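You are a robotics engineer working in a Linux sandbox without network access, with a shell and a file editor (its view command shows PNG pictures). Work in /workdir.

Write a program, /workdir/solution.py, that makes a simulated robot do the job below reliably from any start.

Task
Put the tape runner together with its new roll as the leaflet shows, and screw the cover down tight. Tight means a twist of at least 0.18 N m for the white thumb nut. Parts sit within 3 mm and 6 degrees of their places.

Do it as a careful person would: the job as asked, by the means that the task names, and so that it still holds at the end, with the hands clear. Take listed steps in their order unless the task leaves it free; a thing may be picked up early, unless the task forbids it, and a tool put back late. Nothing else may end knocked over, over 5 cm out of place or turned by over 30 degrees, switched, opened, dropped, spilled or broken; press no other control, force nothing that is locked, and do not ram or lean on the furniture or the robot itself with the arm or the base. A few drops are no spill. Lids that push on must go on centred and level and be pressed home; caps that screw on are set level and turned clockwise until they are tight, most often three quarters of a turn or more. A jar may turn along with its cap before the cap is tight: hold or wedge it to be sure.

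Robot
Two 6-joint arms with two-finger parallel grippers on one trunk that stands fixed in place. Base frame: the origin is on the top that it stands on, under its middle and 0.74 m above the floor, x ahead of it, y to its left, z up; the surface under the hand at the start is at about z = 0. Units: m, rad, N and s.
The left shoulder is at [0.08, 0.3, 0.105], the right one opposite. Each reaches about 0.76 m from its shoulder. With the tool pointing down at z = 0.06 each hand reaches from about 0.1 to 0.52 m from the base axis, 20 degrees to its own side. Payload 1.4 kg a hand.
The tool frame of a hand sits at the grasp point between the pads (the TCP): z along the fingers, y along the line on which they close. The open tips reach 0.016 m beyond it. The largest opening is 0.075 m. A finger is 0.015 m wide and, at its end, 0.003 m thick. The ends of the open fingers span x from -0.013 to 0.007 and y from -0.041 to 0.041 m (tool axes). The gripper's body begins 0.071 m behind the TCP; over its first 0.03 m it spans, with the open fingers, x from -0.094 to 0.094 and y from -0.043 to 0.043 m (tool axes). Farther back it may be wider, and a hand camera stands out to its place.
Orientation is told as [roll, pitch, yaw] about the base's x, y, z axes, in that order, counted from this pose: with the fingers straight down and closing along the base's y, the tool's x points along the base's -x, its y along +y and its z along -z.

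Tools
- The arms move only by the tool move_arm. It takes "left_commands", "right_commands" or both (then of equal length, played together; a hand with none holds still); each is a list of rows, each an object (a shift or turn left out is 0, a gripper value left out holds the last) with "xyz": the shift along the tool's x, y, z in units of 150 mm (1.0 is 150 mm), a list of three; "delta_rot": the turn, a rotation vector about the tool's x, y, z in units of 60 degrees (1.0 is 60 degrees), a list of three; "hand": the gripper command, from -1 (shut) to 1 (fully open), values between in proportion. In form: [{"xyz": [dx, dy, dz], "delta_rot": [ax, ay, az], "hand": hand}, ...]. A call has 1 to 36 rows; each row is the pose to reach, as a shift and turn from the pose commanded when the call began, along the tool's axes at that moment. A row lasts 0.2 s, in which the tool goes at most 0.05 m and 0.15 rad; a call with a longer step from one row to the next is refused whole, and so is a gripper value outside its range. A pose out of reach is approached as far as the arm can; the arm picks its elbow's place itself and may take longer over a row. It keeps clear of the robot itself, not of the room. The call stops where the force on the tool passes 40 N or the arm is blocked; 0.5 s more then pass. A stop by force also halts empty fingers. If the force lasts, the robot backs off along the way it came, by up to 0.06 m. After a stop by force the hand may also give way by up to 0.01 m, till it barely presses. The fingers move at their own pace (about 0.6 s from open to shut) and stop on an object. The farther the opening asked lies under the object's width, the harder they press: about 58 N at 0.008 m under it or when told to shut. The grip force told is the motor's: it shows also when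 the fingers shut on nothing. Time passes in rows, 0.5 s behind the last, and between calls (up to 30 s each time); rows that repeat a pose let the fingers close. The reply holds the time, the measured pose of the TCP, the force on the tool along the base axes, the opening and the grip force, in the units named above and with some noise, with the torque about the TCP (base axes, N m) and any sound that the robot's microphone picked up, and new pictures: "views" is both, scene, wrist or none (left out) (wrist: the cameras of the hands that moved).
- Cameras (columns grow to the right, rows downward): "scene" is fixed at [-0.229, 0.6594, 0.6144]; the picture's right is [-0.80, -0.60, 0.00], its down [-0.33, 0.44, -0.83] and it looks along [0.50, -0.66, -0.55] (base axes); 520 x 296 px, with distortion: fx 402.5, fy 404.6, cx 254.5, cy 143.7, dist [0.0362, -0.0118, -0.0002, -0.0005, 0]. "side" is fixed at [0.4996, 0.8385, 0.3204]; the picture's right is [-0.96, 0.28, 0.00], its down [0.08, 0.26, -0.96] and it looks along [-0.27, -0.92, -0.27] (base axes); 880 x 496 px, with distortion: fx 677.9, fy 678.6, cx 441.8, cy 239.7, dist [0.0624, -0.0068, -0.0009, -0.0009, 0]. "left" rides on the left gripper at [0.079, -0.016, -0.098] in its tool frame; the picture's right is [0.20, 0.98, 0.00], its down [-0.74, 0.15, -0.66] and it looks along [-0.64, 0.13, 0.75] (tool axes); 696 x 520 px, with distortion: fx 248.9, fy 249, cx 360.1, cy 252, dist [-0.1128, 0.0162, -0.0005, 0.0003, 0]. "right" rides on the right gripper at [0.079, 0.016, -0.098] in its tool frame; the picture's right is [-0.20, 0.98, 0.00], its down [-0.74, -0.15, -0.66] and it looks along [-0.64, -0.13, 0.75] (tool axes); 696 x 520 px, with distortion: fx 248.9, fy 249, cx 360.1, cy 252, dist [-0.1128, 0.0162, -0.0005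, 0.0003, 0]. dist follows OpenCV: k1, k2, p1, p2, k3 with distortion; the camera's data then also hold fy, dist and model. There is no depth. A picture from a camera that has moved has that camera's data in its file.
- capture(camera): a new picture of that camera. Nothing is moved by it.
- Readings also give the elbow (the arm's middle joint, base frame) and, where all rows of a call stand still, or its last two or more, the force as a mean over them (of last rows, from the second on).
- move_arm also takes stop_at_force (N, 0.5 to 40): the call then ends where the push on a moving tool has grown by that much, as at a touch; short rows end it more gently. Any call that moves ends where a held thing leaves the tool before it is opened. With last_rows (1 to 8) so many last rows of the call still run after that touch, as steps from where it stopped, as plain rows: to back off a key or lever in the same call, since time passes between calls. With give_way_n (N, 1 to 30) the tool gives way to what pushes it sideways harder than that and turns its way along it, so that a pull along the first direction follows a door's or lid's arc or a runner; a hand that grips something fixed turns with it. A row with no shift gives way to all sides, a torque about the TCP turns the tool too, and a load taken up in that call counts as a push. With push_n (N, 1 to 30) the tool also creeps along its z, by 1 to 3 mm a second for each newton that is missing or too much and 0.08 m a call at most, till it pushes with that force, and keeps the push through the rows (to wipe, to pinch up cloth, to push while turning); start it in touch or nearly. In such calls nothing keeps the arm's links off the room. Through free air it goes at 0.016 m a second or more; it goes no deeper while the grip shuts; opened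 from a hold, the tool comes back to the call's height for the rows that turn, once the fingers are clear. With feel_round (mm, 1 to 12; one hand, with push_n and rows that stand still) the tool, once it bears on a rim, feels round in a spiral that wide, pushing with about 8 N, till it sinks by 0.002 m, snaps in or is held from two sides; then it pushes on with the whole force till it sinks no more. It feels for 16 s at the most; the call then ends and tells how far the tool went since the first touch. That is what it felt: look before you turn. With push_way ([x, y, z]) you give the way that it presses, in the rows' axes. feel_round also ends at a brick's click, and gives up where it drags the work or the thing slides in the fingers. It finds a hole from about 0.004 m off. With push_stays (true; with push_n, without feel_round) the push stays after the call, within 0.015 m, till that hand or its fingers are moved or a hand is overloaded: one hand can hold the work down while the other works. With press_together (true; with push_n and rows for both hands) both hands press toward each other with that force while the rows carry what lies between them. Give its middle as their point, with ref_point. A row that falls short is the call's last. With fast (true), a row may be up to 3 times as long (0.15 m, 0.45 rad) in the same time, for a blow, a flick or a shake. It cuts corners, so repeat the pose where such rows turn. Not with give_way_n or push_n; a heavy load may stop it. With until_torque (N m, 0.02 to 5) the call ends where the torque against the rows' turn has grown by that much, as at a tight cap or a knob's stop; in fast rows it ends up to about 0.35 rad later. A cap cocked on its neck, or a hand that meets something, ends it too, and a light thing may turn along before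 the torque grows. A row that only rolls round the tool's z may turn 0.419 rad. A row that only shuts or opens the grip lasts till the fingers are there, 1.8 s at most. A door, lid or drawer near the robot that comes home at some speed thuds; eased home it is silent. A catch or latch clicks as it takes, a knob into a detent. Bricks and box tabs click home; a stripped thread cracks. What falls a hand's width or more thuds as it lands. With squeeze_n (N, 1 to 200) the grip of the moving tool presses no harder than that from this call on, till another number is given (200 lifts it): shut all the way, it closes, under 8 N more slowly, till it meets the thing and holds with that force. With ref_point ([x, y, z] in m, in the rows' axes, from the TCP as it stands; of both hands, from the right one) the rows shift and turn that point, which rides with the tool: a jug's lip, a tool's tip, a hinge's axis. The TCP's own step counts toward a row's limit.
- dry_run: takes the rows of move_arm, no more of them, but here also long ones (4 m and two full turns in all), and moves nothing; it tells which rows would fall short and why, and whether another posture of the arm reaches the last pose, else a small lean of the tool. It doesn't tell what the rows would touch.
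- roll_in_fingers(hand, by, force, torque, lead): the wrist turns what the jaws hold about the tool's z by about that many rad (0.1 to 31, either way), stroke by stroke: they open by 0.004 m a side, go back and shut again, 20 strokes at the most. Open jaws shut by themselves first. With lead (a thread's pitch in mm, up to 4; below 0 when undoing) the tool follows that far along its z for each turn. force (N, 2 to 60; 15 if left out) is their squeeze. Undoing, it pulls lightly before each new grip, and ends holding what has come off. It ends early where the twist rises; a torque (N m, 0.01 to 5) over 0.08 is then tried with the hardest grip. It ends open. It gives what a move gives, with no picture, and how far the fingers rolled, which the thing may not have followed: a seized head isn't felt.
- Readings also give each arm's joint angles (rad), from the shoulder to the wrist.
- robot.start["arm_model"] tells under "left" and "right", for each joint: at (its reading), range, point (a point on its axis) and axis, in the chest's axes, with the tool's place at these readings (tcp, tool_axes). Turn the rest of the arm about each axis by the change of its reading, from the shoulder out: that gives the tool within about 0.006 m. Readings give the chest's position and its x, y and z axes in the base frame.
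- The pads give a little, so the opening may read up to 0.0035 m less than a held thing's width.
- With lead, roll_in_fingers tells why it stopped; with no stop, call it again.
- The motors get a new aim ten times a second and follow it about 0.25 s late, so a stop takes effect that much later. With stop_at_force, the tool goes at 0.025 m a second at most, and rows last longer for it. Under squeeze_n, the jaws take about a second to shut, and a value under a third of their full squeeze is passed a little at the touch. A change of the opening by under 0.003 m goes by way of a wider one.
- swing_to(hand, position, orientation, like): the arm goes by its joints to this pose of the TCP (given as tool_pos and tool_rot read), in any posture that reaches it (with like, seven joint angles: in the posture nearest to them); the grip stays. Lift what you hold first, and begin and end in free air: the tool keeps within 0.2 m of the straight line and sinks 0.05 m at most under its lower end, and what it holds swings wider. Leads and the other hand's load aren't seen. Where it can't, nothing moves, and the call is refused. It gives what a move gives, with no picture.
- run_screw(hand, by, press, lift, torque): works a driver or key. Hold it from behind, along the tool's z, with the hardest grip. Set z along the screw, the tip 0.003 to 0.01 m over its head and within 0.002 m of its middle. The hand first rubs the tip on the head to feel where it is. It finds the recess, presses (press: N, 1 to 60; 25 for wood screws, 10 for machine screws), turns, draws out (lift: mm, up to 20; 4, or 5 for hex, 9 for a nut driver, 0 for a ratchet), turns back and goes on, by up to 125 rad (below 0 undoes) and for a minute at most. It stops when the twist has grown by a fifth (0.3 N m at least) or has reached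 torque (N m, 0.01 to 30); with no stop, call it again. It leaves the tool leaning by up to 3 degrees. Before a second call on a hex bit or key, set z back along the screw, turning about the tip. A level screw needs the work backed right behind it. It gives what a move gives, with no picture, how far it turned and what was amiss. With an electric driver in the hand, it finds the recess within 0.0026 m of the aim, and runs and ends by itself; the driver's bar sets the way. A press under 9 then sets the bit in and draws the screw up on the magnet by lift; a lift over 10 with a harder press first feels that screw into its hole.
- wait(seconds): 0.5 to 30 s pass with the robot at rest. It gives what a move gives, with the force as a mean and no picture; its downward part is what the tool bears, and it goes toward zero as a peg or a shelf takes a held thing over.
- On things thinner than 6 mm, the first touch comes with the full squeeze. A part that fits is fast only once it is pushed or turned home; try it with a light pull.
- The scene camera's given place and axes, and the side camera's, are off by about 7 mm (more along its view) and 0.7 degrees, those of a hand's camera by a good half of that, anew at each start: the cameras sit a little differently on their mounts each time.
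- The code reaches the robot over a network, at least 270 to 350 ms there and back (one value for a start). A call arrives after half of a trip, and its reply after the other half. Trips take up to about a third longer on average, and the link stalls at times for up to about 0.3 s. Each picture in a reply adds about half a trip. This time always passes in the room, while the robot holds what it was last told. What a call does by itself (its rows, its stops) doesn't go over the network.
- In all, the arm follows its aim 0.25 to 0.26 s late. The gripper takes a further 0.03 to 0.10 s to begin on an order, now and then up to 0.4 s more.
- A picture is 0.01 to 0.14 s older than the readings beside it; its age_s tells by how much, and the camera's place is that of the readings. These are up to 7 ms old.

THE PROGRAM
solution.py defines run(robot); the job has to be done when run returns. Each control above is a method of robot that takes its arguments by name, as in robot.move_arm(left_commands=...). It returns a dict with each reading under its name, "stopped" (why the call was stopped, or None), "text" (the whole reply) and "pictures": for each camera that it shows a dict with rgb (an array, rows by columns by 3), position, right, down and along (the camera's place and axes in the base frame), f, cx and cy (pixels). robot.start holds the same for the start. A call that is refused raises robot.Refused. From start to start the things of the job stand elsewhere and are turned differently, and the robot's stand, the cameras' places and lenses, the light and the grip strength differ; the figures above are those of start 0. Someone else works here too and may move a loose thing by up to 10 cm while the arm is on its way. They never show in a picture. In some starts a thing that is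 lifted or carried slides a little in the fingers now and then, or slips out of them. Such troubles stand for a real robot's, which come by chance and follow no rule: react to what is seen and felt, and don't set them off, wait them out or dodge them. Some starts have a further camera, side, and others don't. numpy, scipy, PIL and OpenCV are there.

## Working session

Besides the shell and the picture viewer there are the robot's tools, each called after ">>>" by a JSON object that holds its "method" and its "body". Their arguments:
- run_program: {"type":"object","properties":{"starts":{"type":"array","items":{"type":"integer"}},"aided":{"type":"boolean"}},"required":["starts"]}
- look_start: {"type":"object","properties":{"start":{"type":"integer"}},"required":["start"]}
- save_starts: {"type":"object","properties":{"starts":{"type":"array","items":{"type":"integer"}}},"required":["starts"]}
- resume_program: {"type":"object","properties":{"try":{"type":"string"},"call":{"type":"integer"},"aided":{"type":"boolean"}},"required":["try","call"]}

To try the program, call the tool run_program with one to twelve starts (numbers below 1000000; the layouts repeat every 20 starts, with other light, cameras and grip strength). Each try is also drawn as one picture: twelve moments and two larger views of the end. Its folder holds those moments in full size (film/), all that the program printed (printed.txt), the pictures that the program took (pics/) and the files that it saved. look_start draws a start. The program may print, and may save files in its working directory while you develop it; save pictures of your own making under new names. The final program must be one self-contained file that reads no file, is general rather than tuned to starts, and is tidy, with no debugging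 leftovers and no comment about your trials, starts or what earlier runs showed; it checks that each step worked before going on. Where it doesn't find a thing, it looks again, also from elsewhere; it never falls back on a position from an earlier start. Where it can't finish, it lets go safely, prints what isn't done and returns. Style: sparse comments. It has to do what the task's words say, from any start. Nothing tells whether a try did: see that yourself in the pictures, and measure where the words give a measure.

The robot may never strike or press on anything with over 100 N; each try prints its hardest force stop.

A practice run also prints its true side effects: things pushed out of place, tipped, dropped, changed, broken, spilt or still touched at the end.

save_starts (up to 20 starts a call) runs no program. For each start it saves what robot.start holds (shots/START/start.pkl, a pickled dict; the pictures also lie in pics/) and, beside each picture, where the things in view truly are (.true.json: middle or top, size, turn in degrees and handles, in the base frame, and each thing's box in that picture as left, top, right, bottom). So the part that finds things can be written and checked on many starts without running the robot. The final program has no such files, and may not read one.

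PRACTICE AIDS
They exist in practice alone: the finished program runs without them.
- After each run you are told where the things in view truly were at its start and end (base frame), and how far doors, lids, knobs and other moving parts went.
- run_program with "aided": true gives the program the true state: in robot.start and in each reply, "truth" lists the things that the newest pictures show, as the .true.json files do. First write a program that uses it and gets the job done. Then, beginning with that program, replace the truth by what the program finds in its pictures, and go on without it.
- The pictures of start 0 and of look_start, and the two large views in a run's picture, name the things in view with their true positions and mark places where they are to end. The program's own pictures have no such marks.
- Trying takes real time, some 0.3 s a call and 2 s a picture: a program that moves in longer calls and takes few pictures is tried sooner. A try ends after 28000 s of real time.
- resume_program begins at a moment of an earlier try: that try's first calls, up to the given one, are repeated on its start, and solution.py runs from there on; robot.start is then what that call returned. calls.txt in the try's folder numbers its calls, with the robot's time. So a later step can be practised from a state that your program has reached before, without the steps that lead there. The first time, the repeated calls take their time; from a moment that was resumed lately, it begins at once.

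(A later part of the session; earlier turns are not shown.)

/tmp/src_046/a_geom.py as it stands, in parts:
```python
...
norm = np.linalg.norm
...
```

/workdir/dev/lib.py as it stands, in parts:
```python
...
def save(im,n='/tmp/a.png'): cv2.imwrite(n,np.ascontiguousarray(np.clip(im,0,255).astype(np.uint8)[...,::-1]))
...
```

View /workdir/runs/046_start250/film.png

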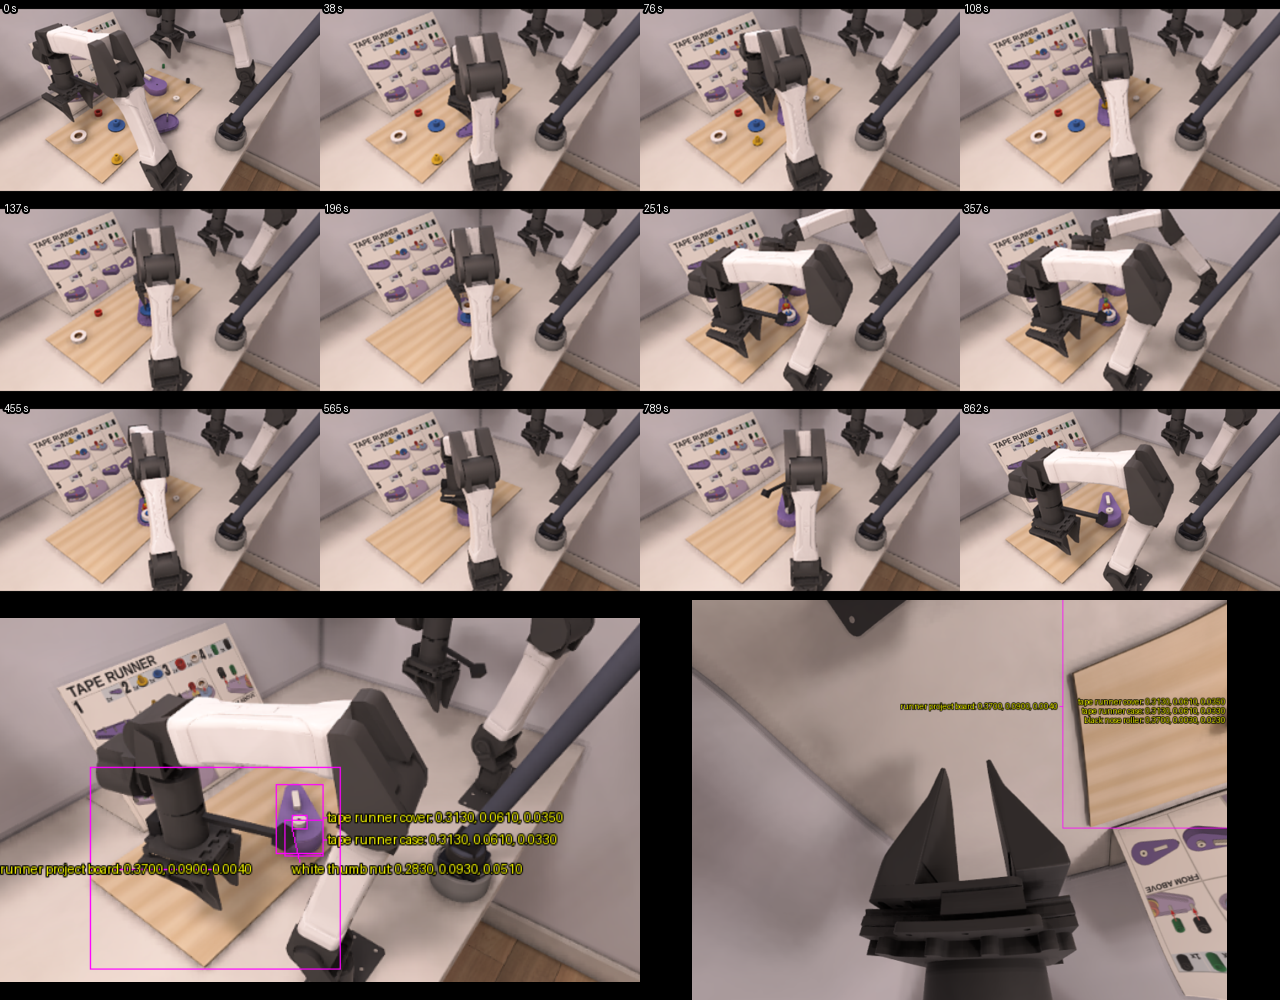

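```bash
cd /workdir; ls runs/046_start250 runs/046_start250/film; ls runs/046_start250/pics | wc -l; ls runs/046_start250/pics | tail -20; cat /tmp/m1.txt /tmp/m2.txt | wc -l; cat /tmp/m1.txt /tmp/m2.txt | grep -v "OK 8 .* \[\] \[\] 0" | cut -c1-250
```

```text
runs/046_start250:
calls.txt
film
film.png
pics
printed.txt
solution.py

runs/046_start250/film:
00_0s.png
01_38s.png
02_76s.png
03_108s.png
04_137s.png
05_196s.png
06_251s.png
07_357s.png
08_455s.png
09_565s.png
10_789s.png
11_862s.png
288
410_left.json
410_left.png
418_left.json
418_left.png
426_left.json
426_left.png
432_left.json
432_left.png
444_left.json
444_left.png
455_left.json
455_left.png
467_left.json
467_left.png
477_left.json
477_left.png
490_left.json
490_left.png
502_left.json
502_left.png
241
65 FAIL 5 moves 6 stroke 0 cpu 16 [(-19, 'recover', 'attempt'), (-19, 'recover', 'attempt'), (-19, 'recover', 'attempt'), (-19, 'recover', 'attempt')] ['no clear way for the right hand.'] 8 
74 OK 8 moves 9 stroke 21 cpu 24 [(-7, 'recover', 'attempt'), (-7, 'recover', 'attempt'), (-7, 'recover', 'attempt'), (-7, 'recover', 'attempt')] ['no clear way for the right hand.'] 7 
108 OK 8 moves 10 stroke 21 cpu 50 [] ['the nose roller is not where it seemed.'] 3 
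182 FAIL 4 moves 6 stroke 0 cpu 34 [] ['there is too little room.'] 8 
208 OK 8 moves 8 stroke 21 cpu 38 [] ['no clear way for the left hand.'] 6 
214 OK 8 moves 9 stroke 21 cpu 27 [] ['no clear way for the left hand.'] 1 
223 FAIL 4 moves 10 stroke 0 cpu 57 [] ['there is too little room.'] 8 
245 FAIL 6 moves 8 stroke 0 cpu 38 [] ['there is too little room.'] 8 
```

```bash
cd /workdir; ls runs/046_start250/pics | grep png | tr '\n' ' '; echo; sed -n '300,400p' runs/046_start250/calls.txt | cut -c1-110 | grep -v move_arm | head -50
```

```text
000_left.png 000_right.png 000_scene.png 000_side.png 002_left.png 005_left.png 007_right.png 010_right.png 014_left.png 017_left.png 019_left.png 026_left.png 031_left.png 034_left.png 036_left.png 038_left.png 048_left.png 051_left.png 053_left.png 056_left.png 061_left.png 063_left.png 065_left.png 068_left.png 073_left.png 075_left.png 078_left.png 080_left.png 082_left.png 086_left.png 088_left.png 091_left.png 096_left.png 099_left.png 101_left.png 103_left.png 108_left.png 110_left.png 115_left.png 117_left.png 119_left.png 122_left.png 126_left.png 129_left.png 131_left.png 133_left.png 135_left.png 137_left.png 140_left.png 142_left.png 146_left.png 151_right.png 154_right.png 156_right.png 158_right.png 164_right.png 166_right.png 168_right.png 170_right.png 172_right.png 174_right.png 179_right.png 181_right.png 183_right.png 185_right.png 191_right.png 193_right.png 195_right.png 200_right.png 202_right.png 204_right.png 206_right.png 211_right.png 213_right.png 215_right.png 217_right.png 219_right.png 226_left.png 230_right.png 232_right.png 234_right.png 236_right.png 238_right.png 245_left.png 248_right.png 250_right.png 252_right.png 255_right.png 257_right.png 259_right.png 261_right.png 263_right.png 265_right.png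 269_right.png 274_left.png 276_left.png 278_left.png 282_left.png 284_left.png 287_left.png 291_left.png 293_left.png 295_left.png 297_left.png 299_left.png 305_left.png 309_left.png 311_left.png 313_left.png 315_left.png 320_left.png 322_left.png 324_left.png 326_left.png 328_left.png 330_left.png 332_left.png 334_left.png 338_left.png 341_left.png 343_left.png 345_left.png 348_left.png 350_left.png 352_left.png 356_left.png 358_left.png 362_left.png 368_left.png 377_left.png 384_left.png 391_left.png 397_left.png 403_left.png 410_left.png 418_left.png 426_left.png 432_left.png 444_left.png 455_left.png 467_left.png 477_left.png 490_left.png 502_left.png 
300 536.9 s capture
302 538.9 s capture
304 541.0 s capture
307 547.0 s capture
309 549.2 s capture
311 552.1 s capture
315 557.4 s capture
317 562.0 s capture
320 565.3 s capture
326 580.9 s capture
334 598.9 s capture
341 615.7 s capture
347 632.9 s capture
353 648.5 s capture
359 664.0 s capture
365 679.6 s capture
373 697.7 s capture
380 714.6 s capture
386 730.1 s capture
397 752.7 s capture
```

```bash
cd /workdir; python - <<'E'
from PIL import Image, ImageDraw
names="284 287 291 293 297 299 305 309 311 313 315 320".split()
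W,H=464,346
im=Image.new("RGB",(W*4,H*3))
for i,n in enumerate(names):
    t=Image.open(f"runs/046_start250/pics/{n}_left.png").convert("RGB").resize((W,H))
    ImageDraw.Draw(t).text((5,5),n,fill="yellow")
    im.paste(t,((i%4)*W,(i//4)*H))
im.save("/tmp/a.png")
E
```

```text
(no output)
```

View /tmp/a.png

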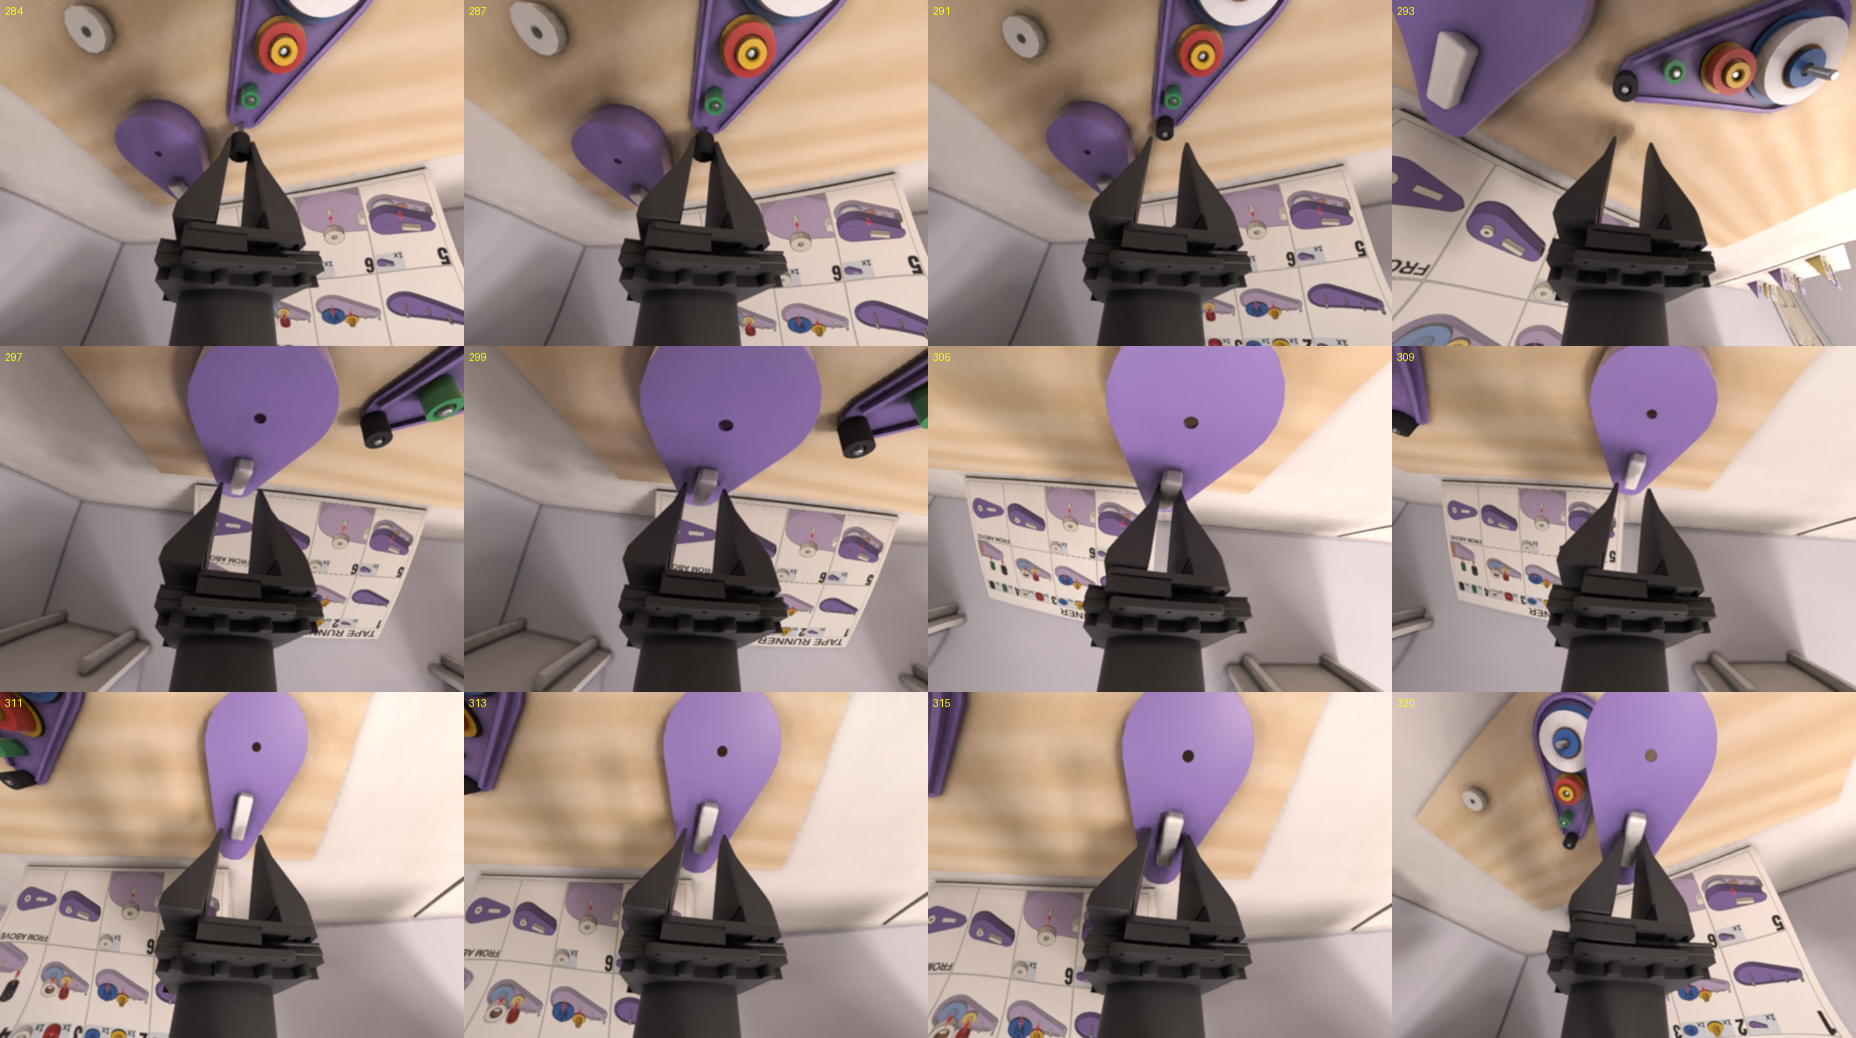

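```bash
cd /workdir; cat > dev/ends.py <<'E'
"""ends.py < text with the 'truly, at the end' lines: how far each part is from its place (mm)."""
import re, sys, numpy as np
PLACE={"large drive wheel":(0,0,26),"new tape roll":(0,0,26),"small drive wheel":(50.5,0,26),"red winding spool":(50.5,0,26),"green guide roller":(90.1,-5.05,23),"black nose roller":(125.1,0,23),"tape runner cover":(43.4,0,35),"white thumb nut":(0,0,51)}
for line in sys.stdin:
    tag,rest=line.split(":",1)
    P={m[0].strip():(np.array(eval(m[1]))*1000,float(m[2])) for m in re.findall(r"([a-z ]+) middle (\[.*?\]), turned (-?[\d.]+)",rest)}
    c,a=P["tape runner case"]; t=np.radians(a+180); R=np.array([[np.cos(t),-np.sin(t)],[np.sin(t),np.cos(t)]])
    out=[]
    for k,(x,y,z) in PLACE.items():
        if k not in P: out.append("  -  "); continue
        d=P[k][0]-np.r_[c[:2]+R@[x-43.4,y],z]; out.append("%4.1f "%np.linalg.norm(d))
    print(tag," ".join(out),"cover turn",P["tape runner cover"][1]-a)
E
python dev/ends.py <<'E'
240: tape runner case middle [0.285, 0.035, 0.033], turned -103.0 degrees; large drive wheel middle [0.276, -0.007, 0.026], turned -176.0 degrees; small drive wheel middle [0.287, 0.042, 0.026], turned -78.0 degrees; new tape roll middle [0.276, -0.007, 0.026], turned 27.0 degrees; red winding spool middle [0.287, 0.042, 0.026], turned -114.0 degrees; black nose roller middle [0.303, 0.115, 0.023], turned 62.0 degrees; green guide roller middle [0.3, 0.079, 0.023], turned -46.0 degrees; tape runner cover middle [0.286, 0.035, 0.035], turned -103.0 degrees; white thumb nut middle [0.275, -0.007, 0.051], turned 96.0 degrees
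241: tape runner case middle [0.281, -0.029, 0.033], turned -87.0 degrees; large drive wheel middle [0.283, -0.073, 0.026], turned -165.0 degrees; small drive wheel middle [0.28, -0.022, 0.026], turned 43.0 degrees; new tape roll middle [0.284, -0.073, 0.026], turned -53.0 degrees; red winding spool middle [0.28, -0.022, 0.026], turned 89.0 degrees; black nose roller middle [0.276, 0.052, 0.023], turned -93.0 degrees; green guide roller middle [0.283, 0.018, 0.023], turned -107.0 degrees; tape runner cover middle [0.28, -0.029, 0.035], turned -87.0 degrees; white thumb nut middle [0.283, -0.073, 0.051], turned 159.0 degrees
242: tape runner case middle [0.293, -0.005, 0.033], turned -66.0 degrees; large drive wheel middle [0.31, -0.046, 0.026], turned -158.0 degrees; small drive wheel middle [0.29, 0.001, 0.026], turned -91.0 degrees; new tape roll middle [0.31, -0.046, 0.026], turned -103.0 degrees; red winding spool middle [0.29, 0.0, 0.026], turned 42.0 degrees; black nose roller middle [0.26, 0.069, 0.023], turned -67.0 degrees; green guide roller middle [0.279, 0.039, 0.023], turned -175.0 degrees; tape runner cover middle [0.293, -0.006, 0.035], turned -66.0 degrees; white thumb nut middle [0.311, -0.045, 0.051], turned 172.0 degrees
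243: tape runner case middle [0.268, 0.045, 0.033], turned -82.0 degrees; large drive wheel middle [0.275, 0.002, 0.026], turned -145.0 degrees; small drive wheel middle [0.268, 0.052, 0.026], turned -67.0 degrees; new tape roll middle [0.275, 0.002, 0.026], turned -39.0 degrees; red winding spool middle [0.268, 0.052, 0.026], turned 63.0 degrees; black nose roller middle [0.257, 0.126, 0.023], turned 15.0 degrees; green guide roller middle [0.266, 0.092, 0.023], turned -140.0 degrees; tape runner cover middle [0.269, 0.044, 0.035], turned -82.0 degrees; white thumb nut middle [0.275, 0.002, 0.051], turned 54.0 degrees
244: tape runner case middle [0.263, 0.129, 0.033], turned -80.0 degrees; large drive wheel middle [0.271, 0.086, 0.026], turned 163.0 degrees; small drive wheel middle [0.262, 0.136, 0.026], turned 24.0 degrees; new tape roll middle [0.271, 0.086, 0.026], turned 98.0 degrees; red winding spool middle [0.262, 0.135, 0.026], turned -121.0 degrees; black nose roller middle [0.249, 0.209, 0.023], turned -85.0 degrees; green guide roller middle [0.26, 0.176, 0.023], turned -111.0 degrees; tape runner cover middle [0.264, 0.129, 0.035], turned -80.0 degrees; white thumb nut middle [0.271, 0.087, 0.051], turned 63.0 degrees
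245: tape runner case middle [0.236, 0.004, 0.033], turned -93.0 degrees; large drive wheel middle [0.234, -0.04, 0.026], turned -23.0 degrees; small drive wheel middle [0.237, 0.011, 0.026], turned 153.0 degrees; new tape roll middle [0.234, -0.04, 0.026], turned -150.0 degrees; red winding spool middle [0.236, 0.012, 0.026], turned 168.0 degrees; black nose roller middle [0.24, 0.085, 0.023], turned -93.0 degrees; green guide roller middle [0.243, 0.05, 0.023], turned 110.0 degrees; tape runner cover middle [0.236, 0.003, 0.035], turned -93.0 degrees; white thumb nut middle [0.234, -0.039, 0.051], turned -3.0 degrees
246: tape runner case middle [0.272, 0.022, 0.033], turned 40.0 degrees; large drive wheel middle [0.306, 0.05, 0.026], turned -153.0 degrees; small drive wheel middle [0.267, 0.017, 0.026], turned 179.0 degrees; new tape roll middle [0.305, 0.05, 0.026], turned -63.0 degrees; red winding spool middle [0.267, 0.017, 0.026], turned -121.0 degrees; black nose roller middle [0.21, -0.031, 0.023], turned 11.0 degrees; green guide roller middle [0.233, -0.004, 0.023], turned -38.0 degrees; tape runner cover middle [0.273, 0.022, 0.035], turned 40.0 degrees; white thumb nut middle [0.305, 0.05, 0.051], turned -170.0 degrees
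247: tape runner case middle [0.259, 0.027, 0.033], turned 62.0 degrees; large drive wheel middle [0.28, 0.064, 0.026], turned 61.0 degrees; small drive wheel middle [0.256, 0.021, 0.026], turned 119.0 degrees; new tape roll middle [0.28, 0.065, 0.026], turned 75.0 degrees; red winding spool middle [0.256, 0.021, 0.026], turned 126.0 degrees; black nose roller middle [0.221, -0.045, 0.023], turned -177.0 degrees; green guide roller middle [0.232, -0.012, 0.023], turned -20.0 degrees; tape runner cover middle [0.259, 0.026, 0.035], turned 62.0 degrees; white thumb nut middle [0.28, 0.065, 0.051], turned -53.0 degrees
248: tape runner case middle [0.275, -0.028, 0.033], turned -91.0 degrees; large drive wheel middle [0.275, -0.072, 0.026], turned -61.0 degrees; small drive wheel middle [0.275, -0.021, 0.026], turned -168.0 degrees; new tape roll middle [0.275, -0.072, 0.026], turned -62.0 degrees; red winding spool middle [0.275, -0.021, 0.026], turned -138.0 degrees; black nose roller middle [0.277, 0.054, 0.023], turned 19.0 degrees; green guide roller middle [0.281, 0.018, 0.023], turned -117.0 degrees; tape runner cover middle [0.275, -0.029, 0.035], turned -91.0 degrees; white thumb nut middle [0.275, -0.071, 0.051], turned -25.0 degrees
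249: tape runner case middle [0.284, 0.011, 0.033], turned 54.0 degrees; large drive wheel middle [0.31, 0.046, 0.026], turned -33.0 degrees; small drive wheel middle [0.281, 0.005, 0.026], turned -31.0 degrees; new tape roll middle [0.31, 0.045, 0.026], turned -87.0 degrees; red winding spool middle [0.281, 0.006, 0.026], turned 162.0 degrees; black nose roller middle [0.237, -0.055, 0.023], turned -71.0 degrees; green guide roller middle [0.253, -0.024, 0.023], turned 11.0 degrees; tape runner cover middle [0.285, 0.011, 0.035], turned 54.0 degrees; white thumb nut middle [0.31, 0.046, 0.051], turned -92.0 degrees
250: tape runner case middle [0.313, 0.061, 0.033], turned 134.0 degrees; large drive wheel middle [0.283, 0.093, 0.026], turned -125.0 degrees; small drive wheel middle [0.318, 0.057, 0.026], turned -34.0 degrees; new tape roll middle [0.283, 0.092, 0.026], turned 134.0 degrees; red winding spool middle [0.318, 0.057, 0.026], turned -156.0 degrees; black nose roller middle [0.37, 0.003, 0.023], turned -58.0 degrees; tape runner cover middle [0.313, 0.061, 0.035], turned 134.0 degrees; white thumb nut middle [0.283, 0.093, 0.051], turned -126.0 degrees
251: tape runner case middle [0.283, -0.001, 0.033], turned -63.0 degrees; large drive wheel middle [0.302, -0.04, 0.026], turned -145.0 degrees; small drive wheel middle [0.279, 0.006, 0.026], turned 102.0 degrees; new tape roll middle [0.302, -0.04, 0.026], turned 85.0 degrees; red winding spool middle [0.279, 0.006, 0.026], turned -138.0 degrees; black nose roller middle [0.246, 0.072, 0.023], turned 88.0 degrees; green guide roller middle [0.266, 0.043, 0.023], turned 49.0 degrees; tape runner cover middle [0.283, -0.002, 0.035], turned -63.0 degrees; white thumb nut middle [0.303, -0.04, 0.051], turned 167.0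 degrees
E
```

```text
240  0.8   0.8   0.4   0.4   0.6   0.5   1.0   0.4  cover turn 0.0
241  0.7   1.0   0.6   0.6   0.6   0.9   1.0   0.7  cover turn 0.0
242  1.5   1.5   0.5   1.5   0.8   0.7   1.0   0.5  cover turn 0.0
243  1.0   1.0   1.0   1.0   0.5   0.4   1.4   1.0  cover turn 0.0
244  0.5   0.5   0.2   1.0   0.2   0.5   1.0   0.9  cover turn 0.0
245  0.7   0.7   0.6   1.0   0.6   0.6   1.0   0.4  cover turn 0.0
246  0.8   0.3   0.6   0.6   0.2   0.8   1.0   0.3  cover turn 0.0
247  1.5   0.7   0.4   0.4   0.6   0.4   1.0   0.7  cover turn 0.0
248  1.0   1.0   0.2   0.2   0.6   0.7   1.0   0.9  cover turn 0.0
249  0.5   1.2   1.2   1.4   0.6   1.0   1.0   0.5  cover turn 0.0
250  0.8   0.3   1.1   1.1    -    0.8   0.0   0.8  cover turn 0.0
251  0.8   0.8   1.0   1.0   0.3   0.2   1.0   0.4  cover turn 0.0
```

```bash
cd /workdir; cat src/g_plan.py
```

```text
# ---------------------------------------------------------------- planning

HOVER, MARGIN = 0.04, 1.8 * MM


class Obstacles:
    def __init__(self, solids):
        self.solids = [solid for _, solid in solids]
        self.backs = [inv(T) for T, _ in solids]
        corners = [apply(T, solid.corners) for T, solid in solids]
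        self.low = np.array([c.min(0) for c in corners]) - 0.025
        self.high = np.array([c.max(0) for c in corners]) + 0.025

    def gap(self, X):
        """The least distance of points from the table and the solids, up to 25 mm."""
        gap = min(X[:, 2].min(), 0.025)
        for i in np.flatnonzero(((self.low < X.max(0)) & (self.high > X.min(0))).all(1)):
            near = X[X[:, 2] < self.high[i, 2]]
            near = near[((near > self.low[i]) & (near < self.high[i])).all(1)]
            if len(near):
                gap = min(gap, self.solids[i].depth(apply(self.backs[i], near)).min())
        return gap


def grasp(shape, yaw, pitch, back=0.0, grip=0):
    """The tool's pose in a thing's frame. From below, it takes the thing by its foot."""
    point = shape.grips[grip] if abs(pitch) < 130 * DEG else apply(shape.flip, shape.grips[grip])
    return frame(tool_axes(yaw, pitch), point) @ shift(*-PINCH) @ shift(z=-back)


def spun(T, yaw, about):
    return shift(*about) @ frame(rot(UP * yaw)) @ shift(*-about) @ T


def lifted(T, height):
    return shift(z=height) @ T


def slant(G):
    """The angle between a grasp and the held thing's axis."""
    return np.arccos(np.clip(-G[2, 2], -1, 1))


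def gape(shape):
    return min(shape.width + 0.016, OPEN)


class Planner(Scene):
    def __init__(self, robot):
        super().__init__(robot)
        self.reserved, self.margin = [], MARGIN

    def obstacles(self, hand, *ignored, others=True):
        solids = self.fixtures() + self.board.solids()
        for thing in self.things:
            if thing.known and thing not in ignored and thing is not hand.load and not thing.rides(hand):
                solids += thing.solids()
        for other in self.hands:
            if others and other is not hand:
                solids += other.solids() + [(other.pose, CAMERA)]
        return Obstacles(solids)

    def cloud(self, hand, opening=None):
        cloud = hand_cloud(max(hand.opening, opening or 0))
        return np.vstack([cloud, apply(hand.load.local, hand.load.shape.cloud)]) if hand.load else cloud

    def crossings(self, hand, up, over):
        """Ways from one raised pose to another: direct, drawn in toward the shoulder, or clear of the trunk."""
        direct = hand.arc(up, over)
        yield direct
        for pull, T in product((0.05, 0.1), (direct[len(direct) // 2], over, up)):
            for way in (unit((hand.arm.waist - T[:3, 3]) * [1, 1, 0]), np.array([1, 0, 0])):
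                via = shift(*way * pull) @ T
                if hand.reaches(via):
                    yield hand.arc(up, via) + hand.arc(via, over)

    def route(self, hand, goal, opening=None):
        """Up, across and down, as low as is clear."""
        obstacles, cloud = self.obstacles(hand), self.cloud(hand, opening)
        start, best = hand.pose, (1.5 * MM, None)
        for height in np.arange(min(start[2, 3], goal[2, 3]), 0.22, 0.008):
            up, over = hand.raised(start, height), hand.raised(goal, height)
            if up is None or over is None:
                break
            ends = min(obstacles.gap(apply(T, cloud)) for T in (up, over))
            for across in self.crossings(hand, up, over) if ends > best[0] + MM / 2 else []:
                if min(hand.headroom(hand.joints(T)[0]) for T in across) < -3 * MM:
                    continue
                checked = [T for a, b in zip([up] + across, across) for T in straight(a, b, 0.015)]
                gap = min([ends] + [obstacles.gap(apply(T, cloud)) for T in checked])
                if gap > best[0] + MM / 2:
                    rise = [] if up is start else straight(start, up, 0.015) + [up]
                    sink = [] if over is goal else [over] + straight(over, goal)
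                    best = gap, rise + across + sink
                if gap > min(0.013, ends - MM) or height < 0.1:
                    break
            if best[0] > 0.013:
                break
        return best[1]

    def strain(self, hand, *poses):
        """How awkward it is for a hand to work at these poses. Plans keep a margin for the grasp to come."""
        worst, margin = 0.0, hand.load is None
        for T in poses:
            q, slack = hand.joints(T)
            room = slack > 0.04 + 0.04 * margin and hand.headroom(q)
            if room <= 4 * MM * margin:
                return np.inf
            worst = max(worst, 0.06 / slack + 0.1 * q[5] ** 2 + 0.5 * np.cos(q[4]) ** 2 + np.exp(-room / 0.012))
        balked = sum(np.exp(-(min(distance(T, end) for T in poses) / 0.025) ** 2) for end in hand.balked)
        dazzled = 1 - hand.lens.gain
        return worst + 4 * balked + 3 * dazzled

    def access(self, hand, obstacles, cloud, T, rise):
        """The cost of bringing the fingers to T and of rising from there."""
        cost = self.strain(hand, T, lifted(T, rise), T @ shift(z=-HOVER))
        for pose in (T, T @ shift(z=-0.015), T @ shift(z=-0.03)):
            if cost < np.inf:
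                gap = obstacles.gap(apply(pose, cloud))
                cost += np.inf if gap < (-0.5 * MM if hand.load else self.margin) else 0.5 * MM / max(gap, 0.3 * MM)
        return cost

    def pitches(self, thing):
        """The leans of the tool against a thing's axis that are worth a try, in degrees."""
        if tilt(thing.pose) < 12 * DEG:
            return (0, -8, -16, -24, -32, 8, 16, 24, 32)
        pitches = np.array([56, 44, 32, 20, 10, 0, -8, -16, -24, -32, -42, -52, -62, -70, -90, -103, -109, -116])
        return pitches + np.sign(pitches) * max(tilt(thing.pose) / DEG - 90, 0)

    def pickups(self, hand, thing):
        """Ways to take hold of a thing, as (cost, grasp), one for each that is held alike."""
        shape, T = thing.shape, thing.pose
        obstacles, cloud = self.obstacles(hand, thing, others=False), hand_cloud(gape(shape))
        own = Obstacles([(lifted(pose, 1), solid) for pose, solid in thing.solids()])
        yaws = np.arange(24) * 15 * DEG
        if thing is self.cover:
            yaws = yaws[::12]
        elif shape.round:
            yaws = yaws + heading(T[2, :2])
        found = {}
        for grip, pitch in product(range(len(shape.grips)), self.pitches(thing)):
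            for k, yaw in enumerate(yaws):
                for back in (0, 2 * MM, 4 * MM):
                    G = grasp(shape, yaw, pitch * DEG, back, grip)
                    if abs((T @ G)[2, 1]) > 0.4 or self.strain(hand, T @ G) == np.inf:
                        break
                    cost = self.access(hand, obstacles, cloud, T @ G, 0.025)
                    if (cost < np.inf and own.gap(apply(lifted(T @ G, 1), cloud)) > self.margin
                            and obstacles.gap(apply(T @ G @ shift(z=-HOVER), cloud)) > 3 * MM):
                        cost += abs(pitch) / 30 + back / (5 * MM) + abs((T @ G)[2, 1]) + 2 * np.sqrt(grip)
                        key = (pitch, back) if shape.round else (pitch, k, grip)
                        found[key] = min(found.get(key, (np.inf,)), (cost, G), key=first)
                        if not shape.round:
                            break
        return sorted(found.values(), key=first)

    def placing(self, hand, thing, G, targets, rise, bound=np.inf):
        """The best (cost, pose) to which a thing so held can be brought.

        The targets are (cost, function from the grasp to a pose or None), cheapest first.
        """
        obstacles = self.obstacles(hand, thing, others=False)
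        cloud, best = hand_cloud(min(thing.shape.width + 0.01, OPEN)), (bound, None)
        for extra, target in targets:
            aim = target(G) if extra < best[0] else None
            if aim is None:
                continue
            spins = range(24 if thing.shape.round and tilt(aim) < 70 * DEG else 1)
            poses = [spun(aim, k * 15 * DEG, apply(aim, thing.shape.middle)) for k in spins]
            for least, T in sorted(((self.strain(hand, T @ G, lifted(T @ G, rise)), T) for T in poses), key=first):
                if extra + least >= best[0]:
                    break
                best = min(best, (extra + self.access(hand, obstacles, cloud, T @ G, rise), T), key=first)
        return best

    def transfer(self, thing, targets, rise):
        """The best (cost, hand, grasp, pose) to bring a thing to one of the targets."""
        best = (np.inf, None, None, None)
        for hand in self.hands:
            way = 2 * min(norm(hand.pose[:3, 3] - thing.middle), 0.2)
            for cost, G in self.pickups(hand, thing):
                more, T = self.placing(hand, thing, G, targets, rise, best[0] - cost - way)
                if T is not None:
                    best = (cost + way + more, hand, G, T)
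        return best

    def loose(self, but=None):
        return [thing for thing in self.things if thing.known and thing.parent is None and thing is not but]

    def spacing(self, thing, T, others):
        """How far a thing at T would be from each of the others, seen from above."""
        outline = cv2.convexHull(apply(T, thing.shape.corners)[:, :2].astype(np.float32))
        return [-max(cv2.pointPolygonTest(outline, point, True) for point in points) for points in others]

    def outline(self, thing, T):
        """Points round a thing at T, and one in its middle, seen from above."""
        hull = cv2.convexHull(apply(T, thing.shape.corners)[:, :2].astype(np.float32))[:, 0]
        points = np.vstack([np.linspace(a, b, int(norm(b - a) / 0.015) + 1, False)
                            for a, b in zip(hull, np.roll(hull, -1, 0))])
        return np.vstack([points[::1 + len(points) // 30], points.mean(0)]).tolist()

    def laid(self, thing, R, place):
        """The pose of a thing turned by R whose middle is over that place, or None on an edge."""
        T = frame(R, np.r_[place, 0] - R @ thing.shape.middle)
        corners = apply(T, thing.shape.corners)
        over, local = self.overhang(corners), apply(inv(self.board.pose), corners)
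        if local[:, 0].max() > 0.12 or over.min() < 0.015 and over.max() > -0.008:
            return None
        return lifted(T, BOARD * (over.max() < 0) - corners[:, 2].min())

    def reach(self, points):
        return cdist(np.reshape(points, (-1, 3))[:, :2], [hand.arm.waist[:2] for hand in self.hands])

    def siting(self, T):
        """How ill the case would lie for the work on it."""
        pins = apply(T, np.array(list(PINS.values())) * MM)
        reach = self.reach(pins)
        if self.overhang(pins).max() > -0.012 or self.overhang(pins[0]) > -0.025 or tilt(T) > 1.5 * DEG:
            return np.inf
        return (4 * ramp(reach[0].min(), 0.37, 0.45) + 2 * ramp(reach.max(0), 0.42, 0.54).sum()
                + 4 * ramp(pins[:, 0].min(), 0.22, 0.14))

    def sites(self):
        """Places for the case, as (cost, pose, things in the way), the best first."""
        others, found = self.loose(self.case), []
        outlines = [self.outline(thing, thing.pose) for thing in others]
        for yaw, x, y in product(np.arange(18) * 20 * DEG, np.arange(0.22, 0.4, 0.015), np.arange(-0.12, 0.15, 0.02)):
            T = self.laid(self.case, rot(UP * yaw), (x, y))
            if T is not None and self.siting(T) < 1.2:
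                gaps = np.array(self.spacing(self.case, T, outlines))
                cost = self.siting(T) + 0.4 * (1 - T[:3, 0] @ self.cover.pose[:3, 0])
                cost += np.where(gaps < 0.012, 4, np.exp(-gaps / 0.025)).sum()
                found.append((cost, T, [thing for thing, gap in zip(others, gaps) if gap < 0.012]))
        return sorted(found, key=first)

    def stood(self, thing, place, G):
        """The pose in which to let go of a round thing so that it ends up standing."""
        pitch = np.arctan2(G[2, 0], -G[2, 2])
        lean = np.clip(pitch, -36 * DEG, 24 * DEG) - pitch
        return self.laid(thing, rot(G[:3, 1] * lean), place) if abs(lean) < thing.shape.steady else None

    def sided(self, thing, place, yaw, G):
        """The pose in which to let go of an overturned thing so that it lies on its side, pointing along yaw."""
        pitch, side = np.arctan2(G[2, 0], -G[2, 2]), thing.shape.side
        lean = np.clip(pitch - np.sign(pitch) * side, -40 * DEG, 40 * DEG) - pitch
        if abs(pitch) < 40 * DEG or abs(lean) > side + 15 * DEG:
            return None
        R = rot(G[:3, 1] * lean)
        return self.laid(thing, rot(UP * (yaw - heading(R[:, 2]))) @ R, place)

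    def spots(self, thing, ways=()):
        """Targets at which to put a thing down clear of the others, handy for these (hand, grasp) if any are."""
        turns = [(0, np.eye(3))]
        if not thing.shape.round:
            turns = [(0.4 * (1 - np.cos(a)), rot(UP * (heading(self.case.pose[:, 0]) + a)))
                     for a in np.arange(12) * 30 * DEG]
        outlines, places = [self.outline(other, other.pose) for other in self.loose(thing)] + self.reserved, []
        for (cost, R), x, y in product(turns, np.arange(0.16, 0.46, 0.025), np.arange(-0.3, 0.45, 0.025)):
            T, reach = self.laid(thing, R, (x, y)), self.reach((x, y, 0))
            gaps = np.array(self.spacing(thing, T, outlines) if T is not None else [0])
            if (gaps > 0.018).all():
                cost += 2 * np.exp(-gaps / 0.03).sum() + 2 * ramp(reach.min(), 0.36, 0.46)
                cost += 2 * ramp(reach.min(), 0.26, 0.16) + ramp(x, 0.22, 0.14) + norm(thing.middle[:2] - (x, y))
                cost += sum(2 * np.exp(-(norm(old - (x, y)) / 0.04) ** 2) for old in thing.laid_at)
                places.append((cost, T, (x, y)))
        handy = [p for p in places if any(self.strain(hand, p[1] @ G, lifted(p[1] @ G, HOVER)) < 2 for hand, G in ways)]
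        places = sorted(handy or places, key=first)
        if not thing.shape.round:
            return [(cost, lambda G, T=T: T) for cost, T, _ in places]
        places = places[:6] + places[6::max(2, len(places) // 16)]
        targets = [(cost, partial(self.stood, thing, place)) for cost, _, place in places]
        # What lies on its side can be stood up only when it lies across an arm's reach.
        for (cost, _, place), turn in product(places, (-90 * DEG, 90 * DEG)):
            waist = self.hands[self.reach((*place, 0)).argmin()].arm.waist
            targets.append((cost + 6, partial(self.sided, thing, place, heading(place - waist[:2]) + turn)))
        return sorted(targets, key=first)

    def share(self, hand, thing, T):
        """How much of a thing's outline a hand at T would see."""
        return self.tracer(hand, hand.lens, thing, T)(inv(T @ hand.mount) @ thing.pose)[1]

    def viewpoint(self, thing, tried):
        """The best (hand, pose, line of sight) from which a free hand sees a thing."""
        point, options = thing.middle, []
        for hand in self.hands:
            radial = heading(point - hand.arm.waist)
            for turn, pitch, farther, ahead, aside in product(
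                    (0, 35, -35, 70, -70, 105, -105), (0, -15, -30, -45), (0, 0.04, 0.09),
                    (0.25, 0.45), (0, 0.6, -0.6)) if not hand.load else ():
                R = tool_axes(radial + turn * DEG, pitch * DEG)
                way = R @ unit([-ahead, aside, 1])
                T = frame(R, point - (0.125 + thing.shape.radius + farther) * way - R @ hand.mount[:3, 3])
                cost = np.arccos(-way[2]) / 0.5 + farther / 0.06 + abs(aside) / 2
                cost += 2 * norm(T[:3, 3] - hand.pose[:3, 3])
                cost += sum(3 * np.exp(-(norm(way - old) / 0.35) ** 2) for old in tried)
                options.append((cost, hand, T, way))
        obstacles = {hand: self.obstacles(hand, others=False) for hand in self.hands}
        best = (np.inf, None, None, None)
        for cost, hand, T, way in sorted(options, key=first):
            if cost < best[0]:
                cost += self.strain(hand, T)
            if cost < best[0] and obstacles[hand].gap(apply(T, self.cloud(hand))) > 0.014:
                best = min(best, (cost + 6 * (1 - self.share(hand, thing, T)), hand, T, way), key=first)
        return best[1:]
```

```bash
cd /workdir; cat src/h_skills.py
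```

```text
# ---------------------------------------------------------------- handling

# Poses to look round from: x, y, yaw, pitch. The first two are clear of shelves and walls wherever the board is.
LOOKOUTS = [(0.29, 0.1, -45, -5), (0.2, 0.25, -25, 0), (0.25, 0.42, 25, -5), (0.36, 0.12, -30, -15),
            (0.38, 0.27, 0, -5)]


class Handler(Planner):
    surveys = 0

    def other(self, hand):
        return self.hands[hand is self.hands[0]]

    def move(self, hand, poses, opening=None, **options):
        if self.shifted:
            raise Setback(f"the {self.shifted.name} is no longer where it was")
        if not hand.follow(poses, opening, **options):
            raise Setback(f"the {hand.side} hand was stopped: {hand.stopped}")
        if hand.load and hand.opening < hand.load.shape.width - 4.5 * MM:
            raise Setback(f"the {hand.load.name} has slipped out")

    def glide(self, hand, goal, step=0.012, **options):
        self.move(hand, straight(hand.pose, goal, step), **options)

    def drive(self, hand, goal, opening=None):
        if opening and opening < hand.opening - 0.01:
            hand.grip(opening)
        way = self.route(hand, goal, opening) if hand.joints(goal)[1] > 0 else None
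        if way is None:
            hand.balked.append(goal)
            raise Setback(f"no clear way for the {hand.side} hand")
        self.move(hand, way, opening)

    def park(self, hand):
        if distance(hand.pose, hand.lookout(*PARK)) > 0.02:
            self.drive(hand, hand.lookout(*PARK))

    def travel(self, hand, goal, opening=None):
        self.park(self.other(hand))
        self.drive(hand, goal, opening)

    def survey(self):
        """Finds the board and the things, from high enough to touch nothing."""
        shots = []
        for hand in self.hands:
            for pose in LOOKOUTS[:1 + self.surveys] + [PARK]:
                self.move(hand, hand.arc(hand.pose, hand.lookout(*pose)), rest=2)
                shots.append((hand, hand.reply, self.picture(hand)))
            shots.insert(-1, (hand, self.robot.start, hand.lens))
        self.surveys = 1
        if not self.find_board(shots):
            raise Setback("the board is not to be found")
        for hand, reply, view in shots:
            hand.read(reply)
            self.study(hand, view, seek=True)

    def search(self, thing):
        """Looks all over the table, and then closely at what was most like the thing."""
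        thing.known, thing.fallen, thing.glimpses = False, True, []
        for place, hand in product(LOOKOUTS[::-1], self.hands):
            if not thing.known and not hand.load and hand.reaches(hand.lookout(*place)):
                self.travel(hand, hand.lookout(*place), OPEN)
                self.study(hand, self.picture(hand), seek=True)
        visited = []
        for _, T in sorted(thing.glimpses, key=first, reverse=True):
            if not thing.known and len(visited) < 3 and all(norm(T[:3, 3] - old) > 0.05 for old in visited):
                visited.append(T[:3, 3])
                thing.local = shift(*T[:2, 3], BOARD / 2)
                self.inspect(thing)

    def examine(self, hand, thing):
        """Looks at a loose thing closely, with an open mind on how it leans."""
        view = self.picture(hand)
        seen = thing in self.study(hand, view, [thing])
        if seen and thing.shape.round and (thing.fallen or not thing.resting and not self.on_case(thing)):
            self.detect(hand, view, thing, [shift(*thing.middle - thing.shape.middle)], thorough=True)
        thing.stale = not seen
        return seen

    def inspect(self, thing):
        """Looks from a few sides at where a thing was last, unless it is known well."""
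        tried = []
        while thing.local[:3, 3].any() and len(tried) < 3 and (thing.stale or not thing.known):
            hand, pose, way = self.viewpoint(thing, tried)
            if hand is None:
                break
            tried.append(way)
            self.travel(hand, pose)
            self.examine(hand, thing)

    def locate(self, thing):
        """Makes sure of where a thing is, looking all over the table if it has gone."""
        self.inspect(thing)
        if thing.stale or not thing.known:
            self.search(thing)
            if not thing.known:
                raise Setback(f"the {thing.name} is not to be found")
            self.inspect(thing)
            thing.stale = False

    def plan(self, thing, targets, rise):
        """The best transfer, taking either end of a lying tube for its foot."""
        best = self.transfer(thing, targets(), rise)
        if thing.shape.reversible and tilt(thing.pose) > 60 * DEG:
            thing.flip()
            other = self.transfer(thing, targets(), rise)
            if other[0] < best[0]:
                return other
            thing.flip()
        return best

    def take(self, thing, targets, rise=0.02):
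        """Picks up a thing so that it can go to one of the targets. Returns whether there was a way."""
        for _ in range(4):
            self.locate(thing)
            _, hand, G, _ = self.plan(thing, targets, rise)
            if hand is None:
                return False
            expected = thing.pose @ G
            self.travel(hand, expected @ shift(z=-HOVER), gape(thing.shape))
            if self.examine(hand, thing) and distance(expected, thing.pose @ G) < 8 * MM:
                self.pick(hand, thing, G)
                return True
        raise Setback(f"the {thing.name} is not where it seemed")

    def pick(self, hand, thing, G):
        for back in (0.018, 0):
            self.glide(hand, thing.pose @ G @ shift(z=-back))
            expected = thing.pose @ G
            # In the hand's shadow a thing may show badly; then the grip will tell.
            thing.stale = not self.look(hand, thing)
            if not thing.known or distance(expected, thing.pose @ G) > 6 * MM:
                raise Setback(f"the {thing.name} is not between the fingers")
        if not hand.settle(thing.pose @ G, 1.2 * MM, 2) or distance(hand.pose, thing.pose @ G) > 5 * MM:
            raise Setback(f"the {hand.side} hand does not get to the {thing.name}")
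        hand.grip(0)
        if abs(hand.opening - thing.shape.width + 1.5 * MM) > 3 * MM:
            hand.grip(gape(thing.shape))
            thing.stale = True
            raise Setback(f"the {thing.name} is not gripped squarely")
        self.hold(hand, thing)

    def hold(self, hand, thing):
        """Takes in that the pads have centred and squared what they hold."""
        thing.attach(hand)
        hand.load, thing.fallen = thing, False
        thing.loosen(doubt([0.6 * MM, 3 * MM, 0.4 * MM], [0.06, 0.015, 0.06], shift(*-PINCH) @ thing.local))
        across, grip = thing.local[1, :3], min(thing.shape.grips, key=lambda point: norm(apply(thing.local, point)))
        axes = np.eye(3)[::2] if thing is self.cover else [UP]
        J = np.array([np.r_[across, cross(grip, across)]] + [np.r_[0, 0, 0, cross(a, across)] for a in axes])
        error = -np.r_[apply(thing.local, grip)[1], np.dot(axes, across)]
        self.filter.assume(J @ self.filter.select(thing.slots), error, np.r_[0.25 * MM, [0.01] * len(axes)])

    def holding(self, hand, T):
        """The hand's pose at which its load is at T."""
        return T @ inv(hand.load.local)

    def release(self, hand, covariance):
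        thing, hand.load = hand.load, None
        thing.attach(None)
        thing.loosen(covariance)
        thing.stale = True
        hand.grip(min(thing.shape.width + 0.01, OPEN))

    def withdraw(self, hand):
        for length in np.array([1, 0.75, 0.5, 0.25]) * HOVER:
            if hand.reaches(hand.pose @ shift(z=-length)):
                return self.glide(hand, hand.pose @ shift(z=-length))

    def put_down(self, hand, targets):
        """Puts what a hand holds at one of the targets. Returns whether there was a way."""
        thing = hand.load
        _, T = self.placing(hand, thing, inv(thing.local), targets, 0.02)
        if T is None:
            return False
        self.travel(hand, self.holding(hand, lifted(T, 0.012)))
        self.look(hand, thing)
        self.glide(hand, self.holding(hand, lifted(T, -MM)), 0.004, rest=2)
        self.release(hand, doubt(2 * MM, 0.04))
        thing.laid_at.append(thing.middle[:2])
        thing.fallen = tilt(T) > 20 * DEG
        if thing.shape.round and 3 * DEG < tilt(T) < 70 * DEG:
            floor = BOARD * (self.overhang(thing.middle) < 0)
            thing.put(None, shift(*thing.middle[:2], floor), spread(3 * MM, 0.05))
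        self.withdraw(hand)
        self.examine(hand, thing)
        return True

    def let_go(self, hand):
        """Lowers what a hand holds until it touches, and opens."""
        height = apply(hand.load.pose, hand.load.shape.corners)[:, 2].min()
        hand.slide(lifted(hand.pose, -height), 0.004, stop_at_force=8)
        self.release(hand, doubt(0.01, 0.1))
        self.withdraw(hand)

    def recover(self, hand):
        """Takes stock of a hand's grip after a setback and lifts it out of harm's way."""
        thing = hand.load
        if hand.stopped and "left the tool" not in hand.stopped:
            hand.back_off()
        if thing:
            hand.grip(0)
        if thing and hand.opening < thing.shape.width - 4.5 * MM:
            print(f"The {thing.name} has slipped out.")
            self.release(hand, doubt(0.01, 0.1))
            thing.put(None, lifted(thing.pose, BOARD - thing.pose[2, 3]), spread(0.01, 0.1))
            thing.known, thing.fallen = False, True
        for height in (0.1, 0.085, 0.07):
            up = hand.raised(hand.pose, height)
            if up is not None:
                return hand.slide(up, 0.008)
```

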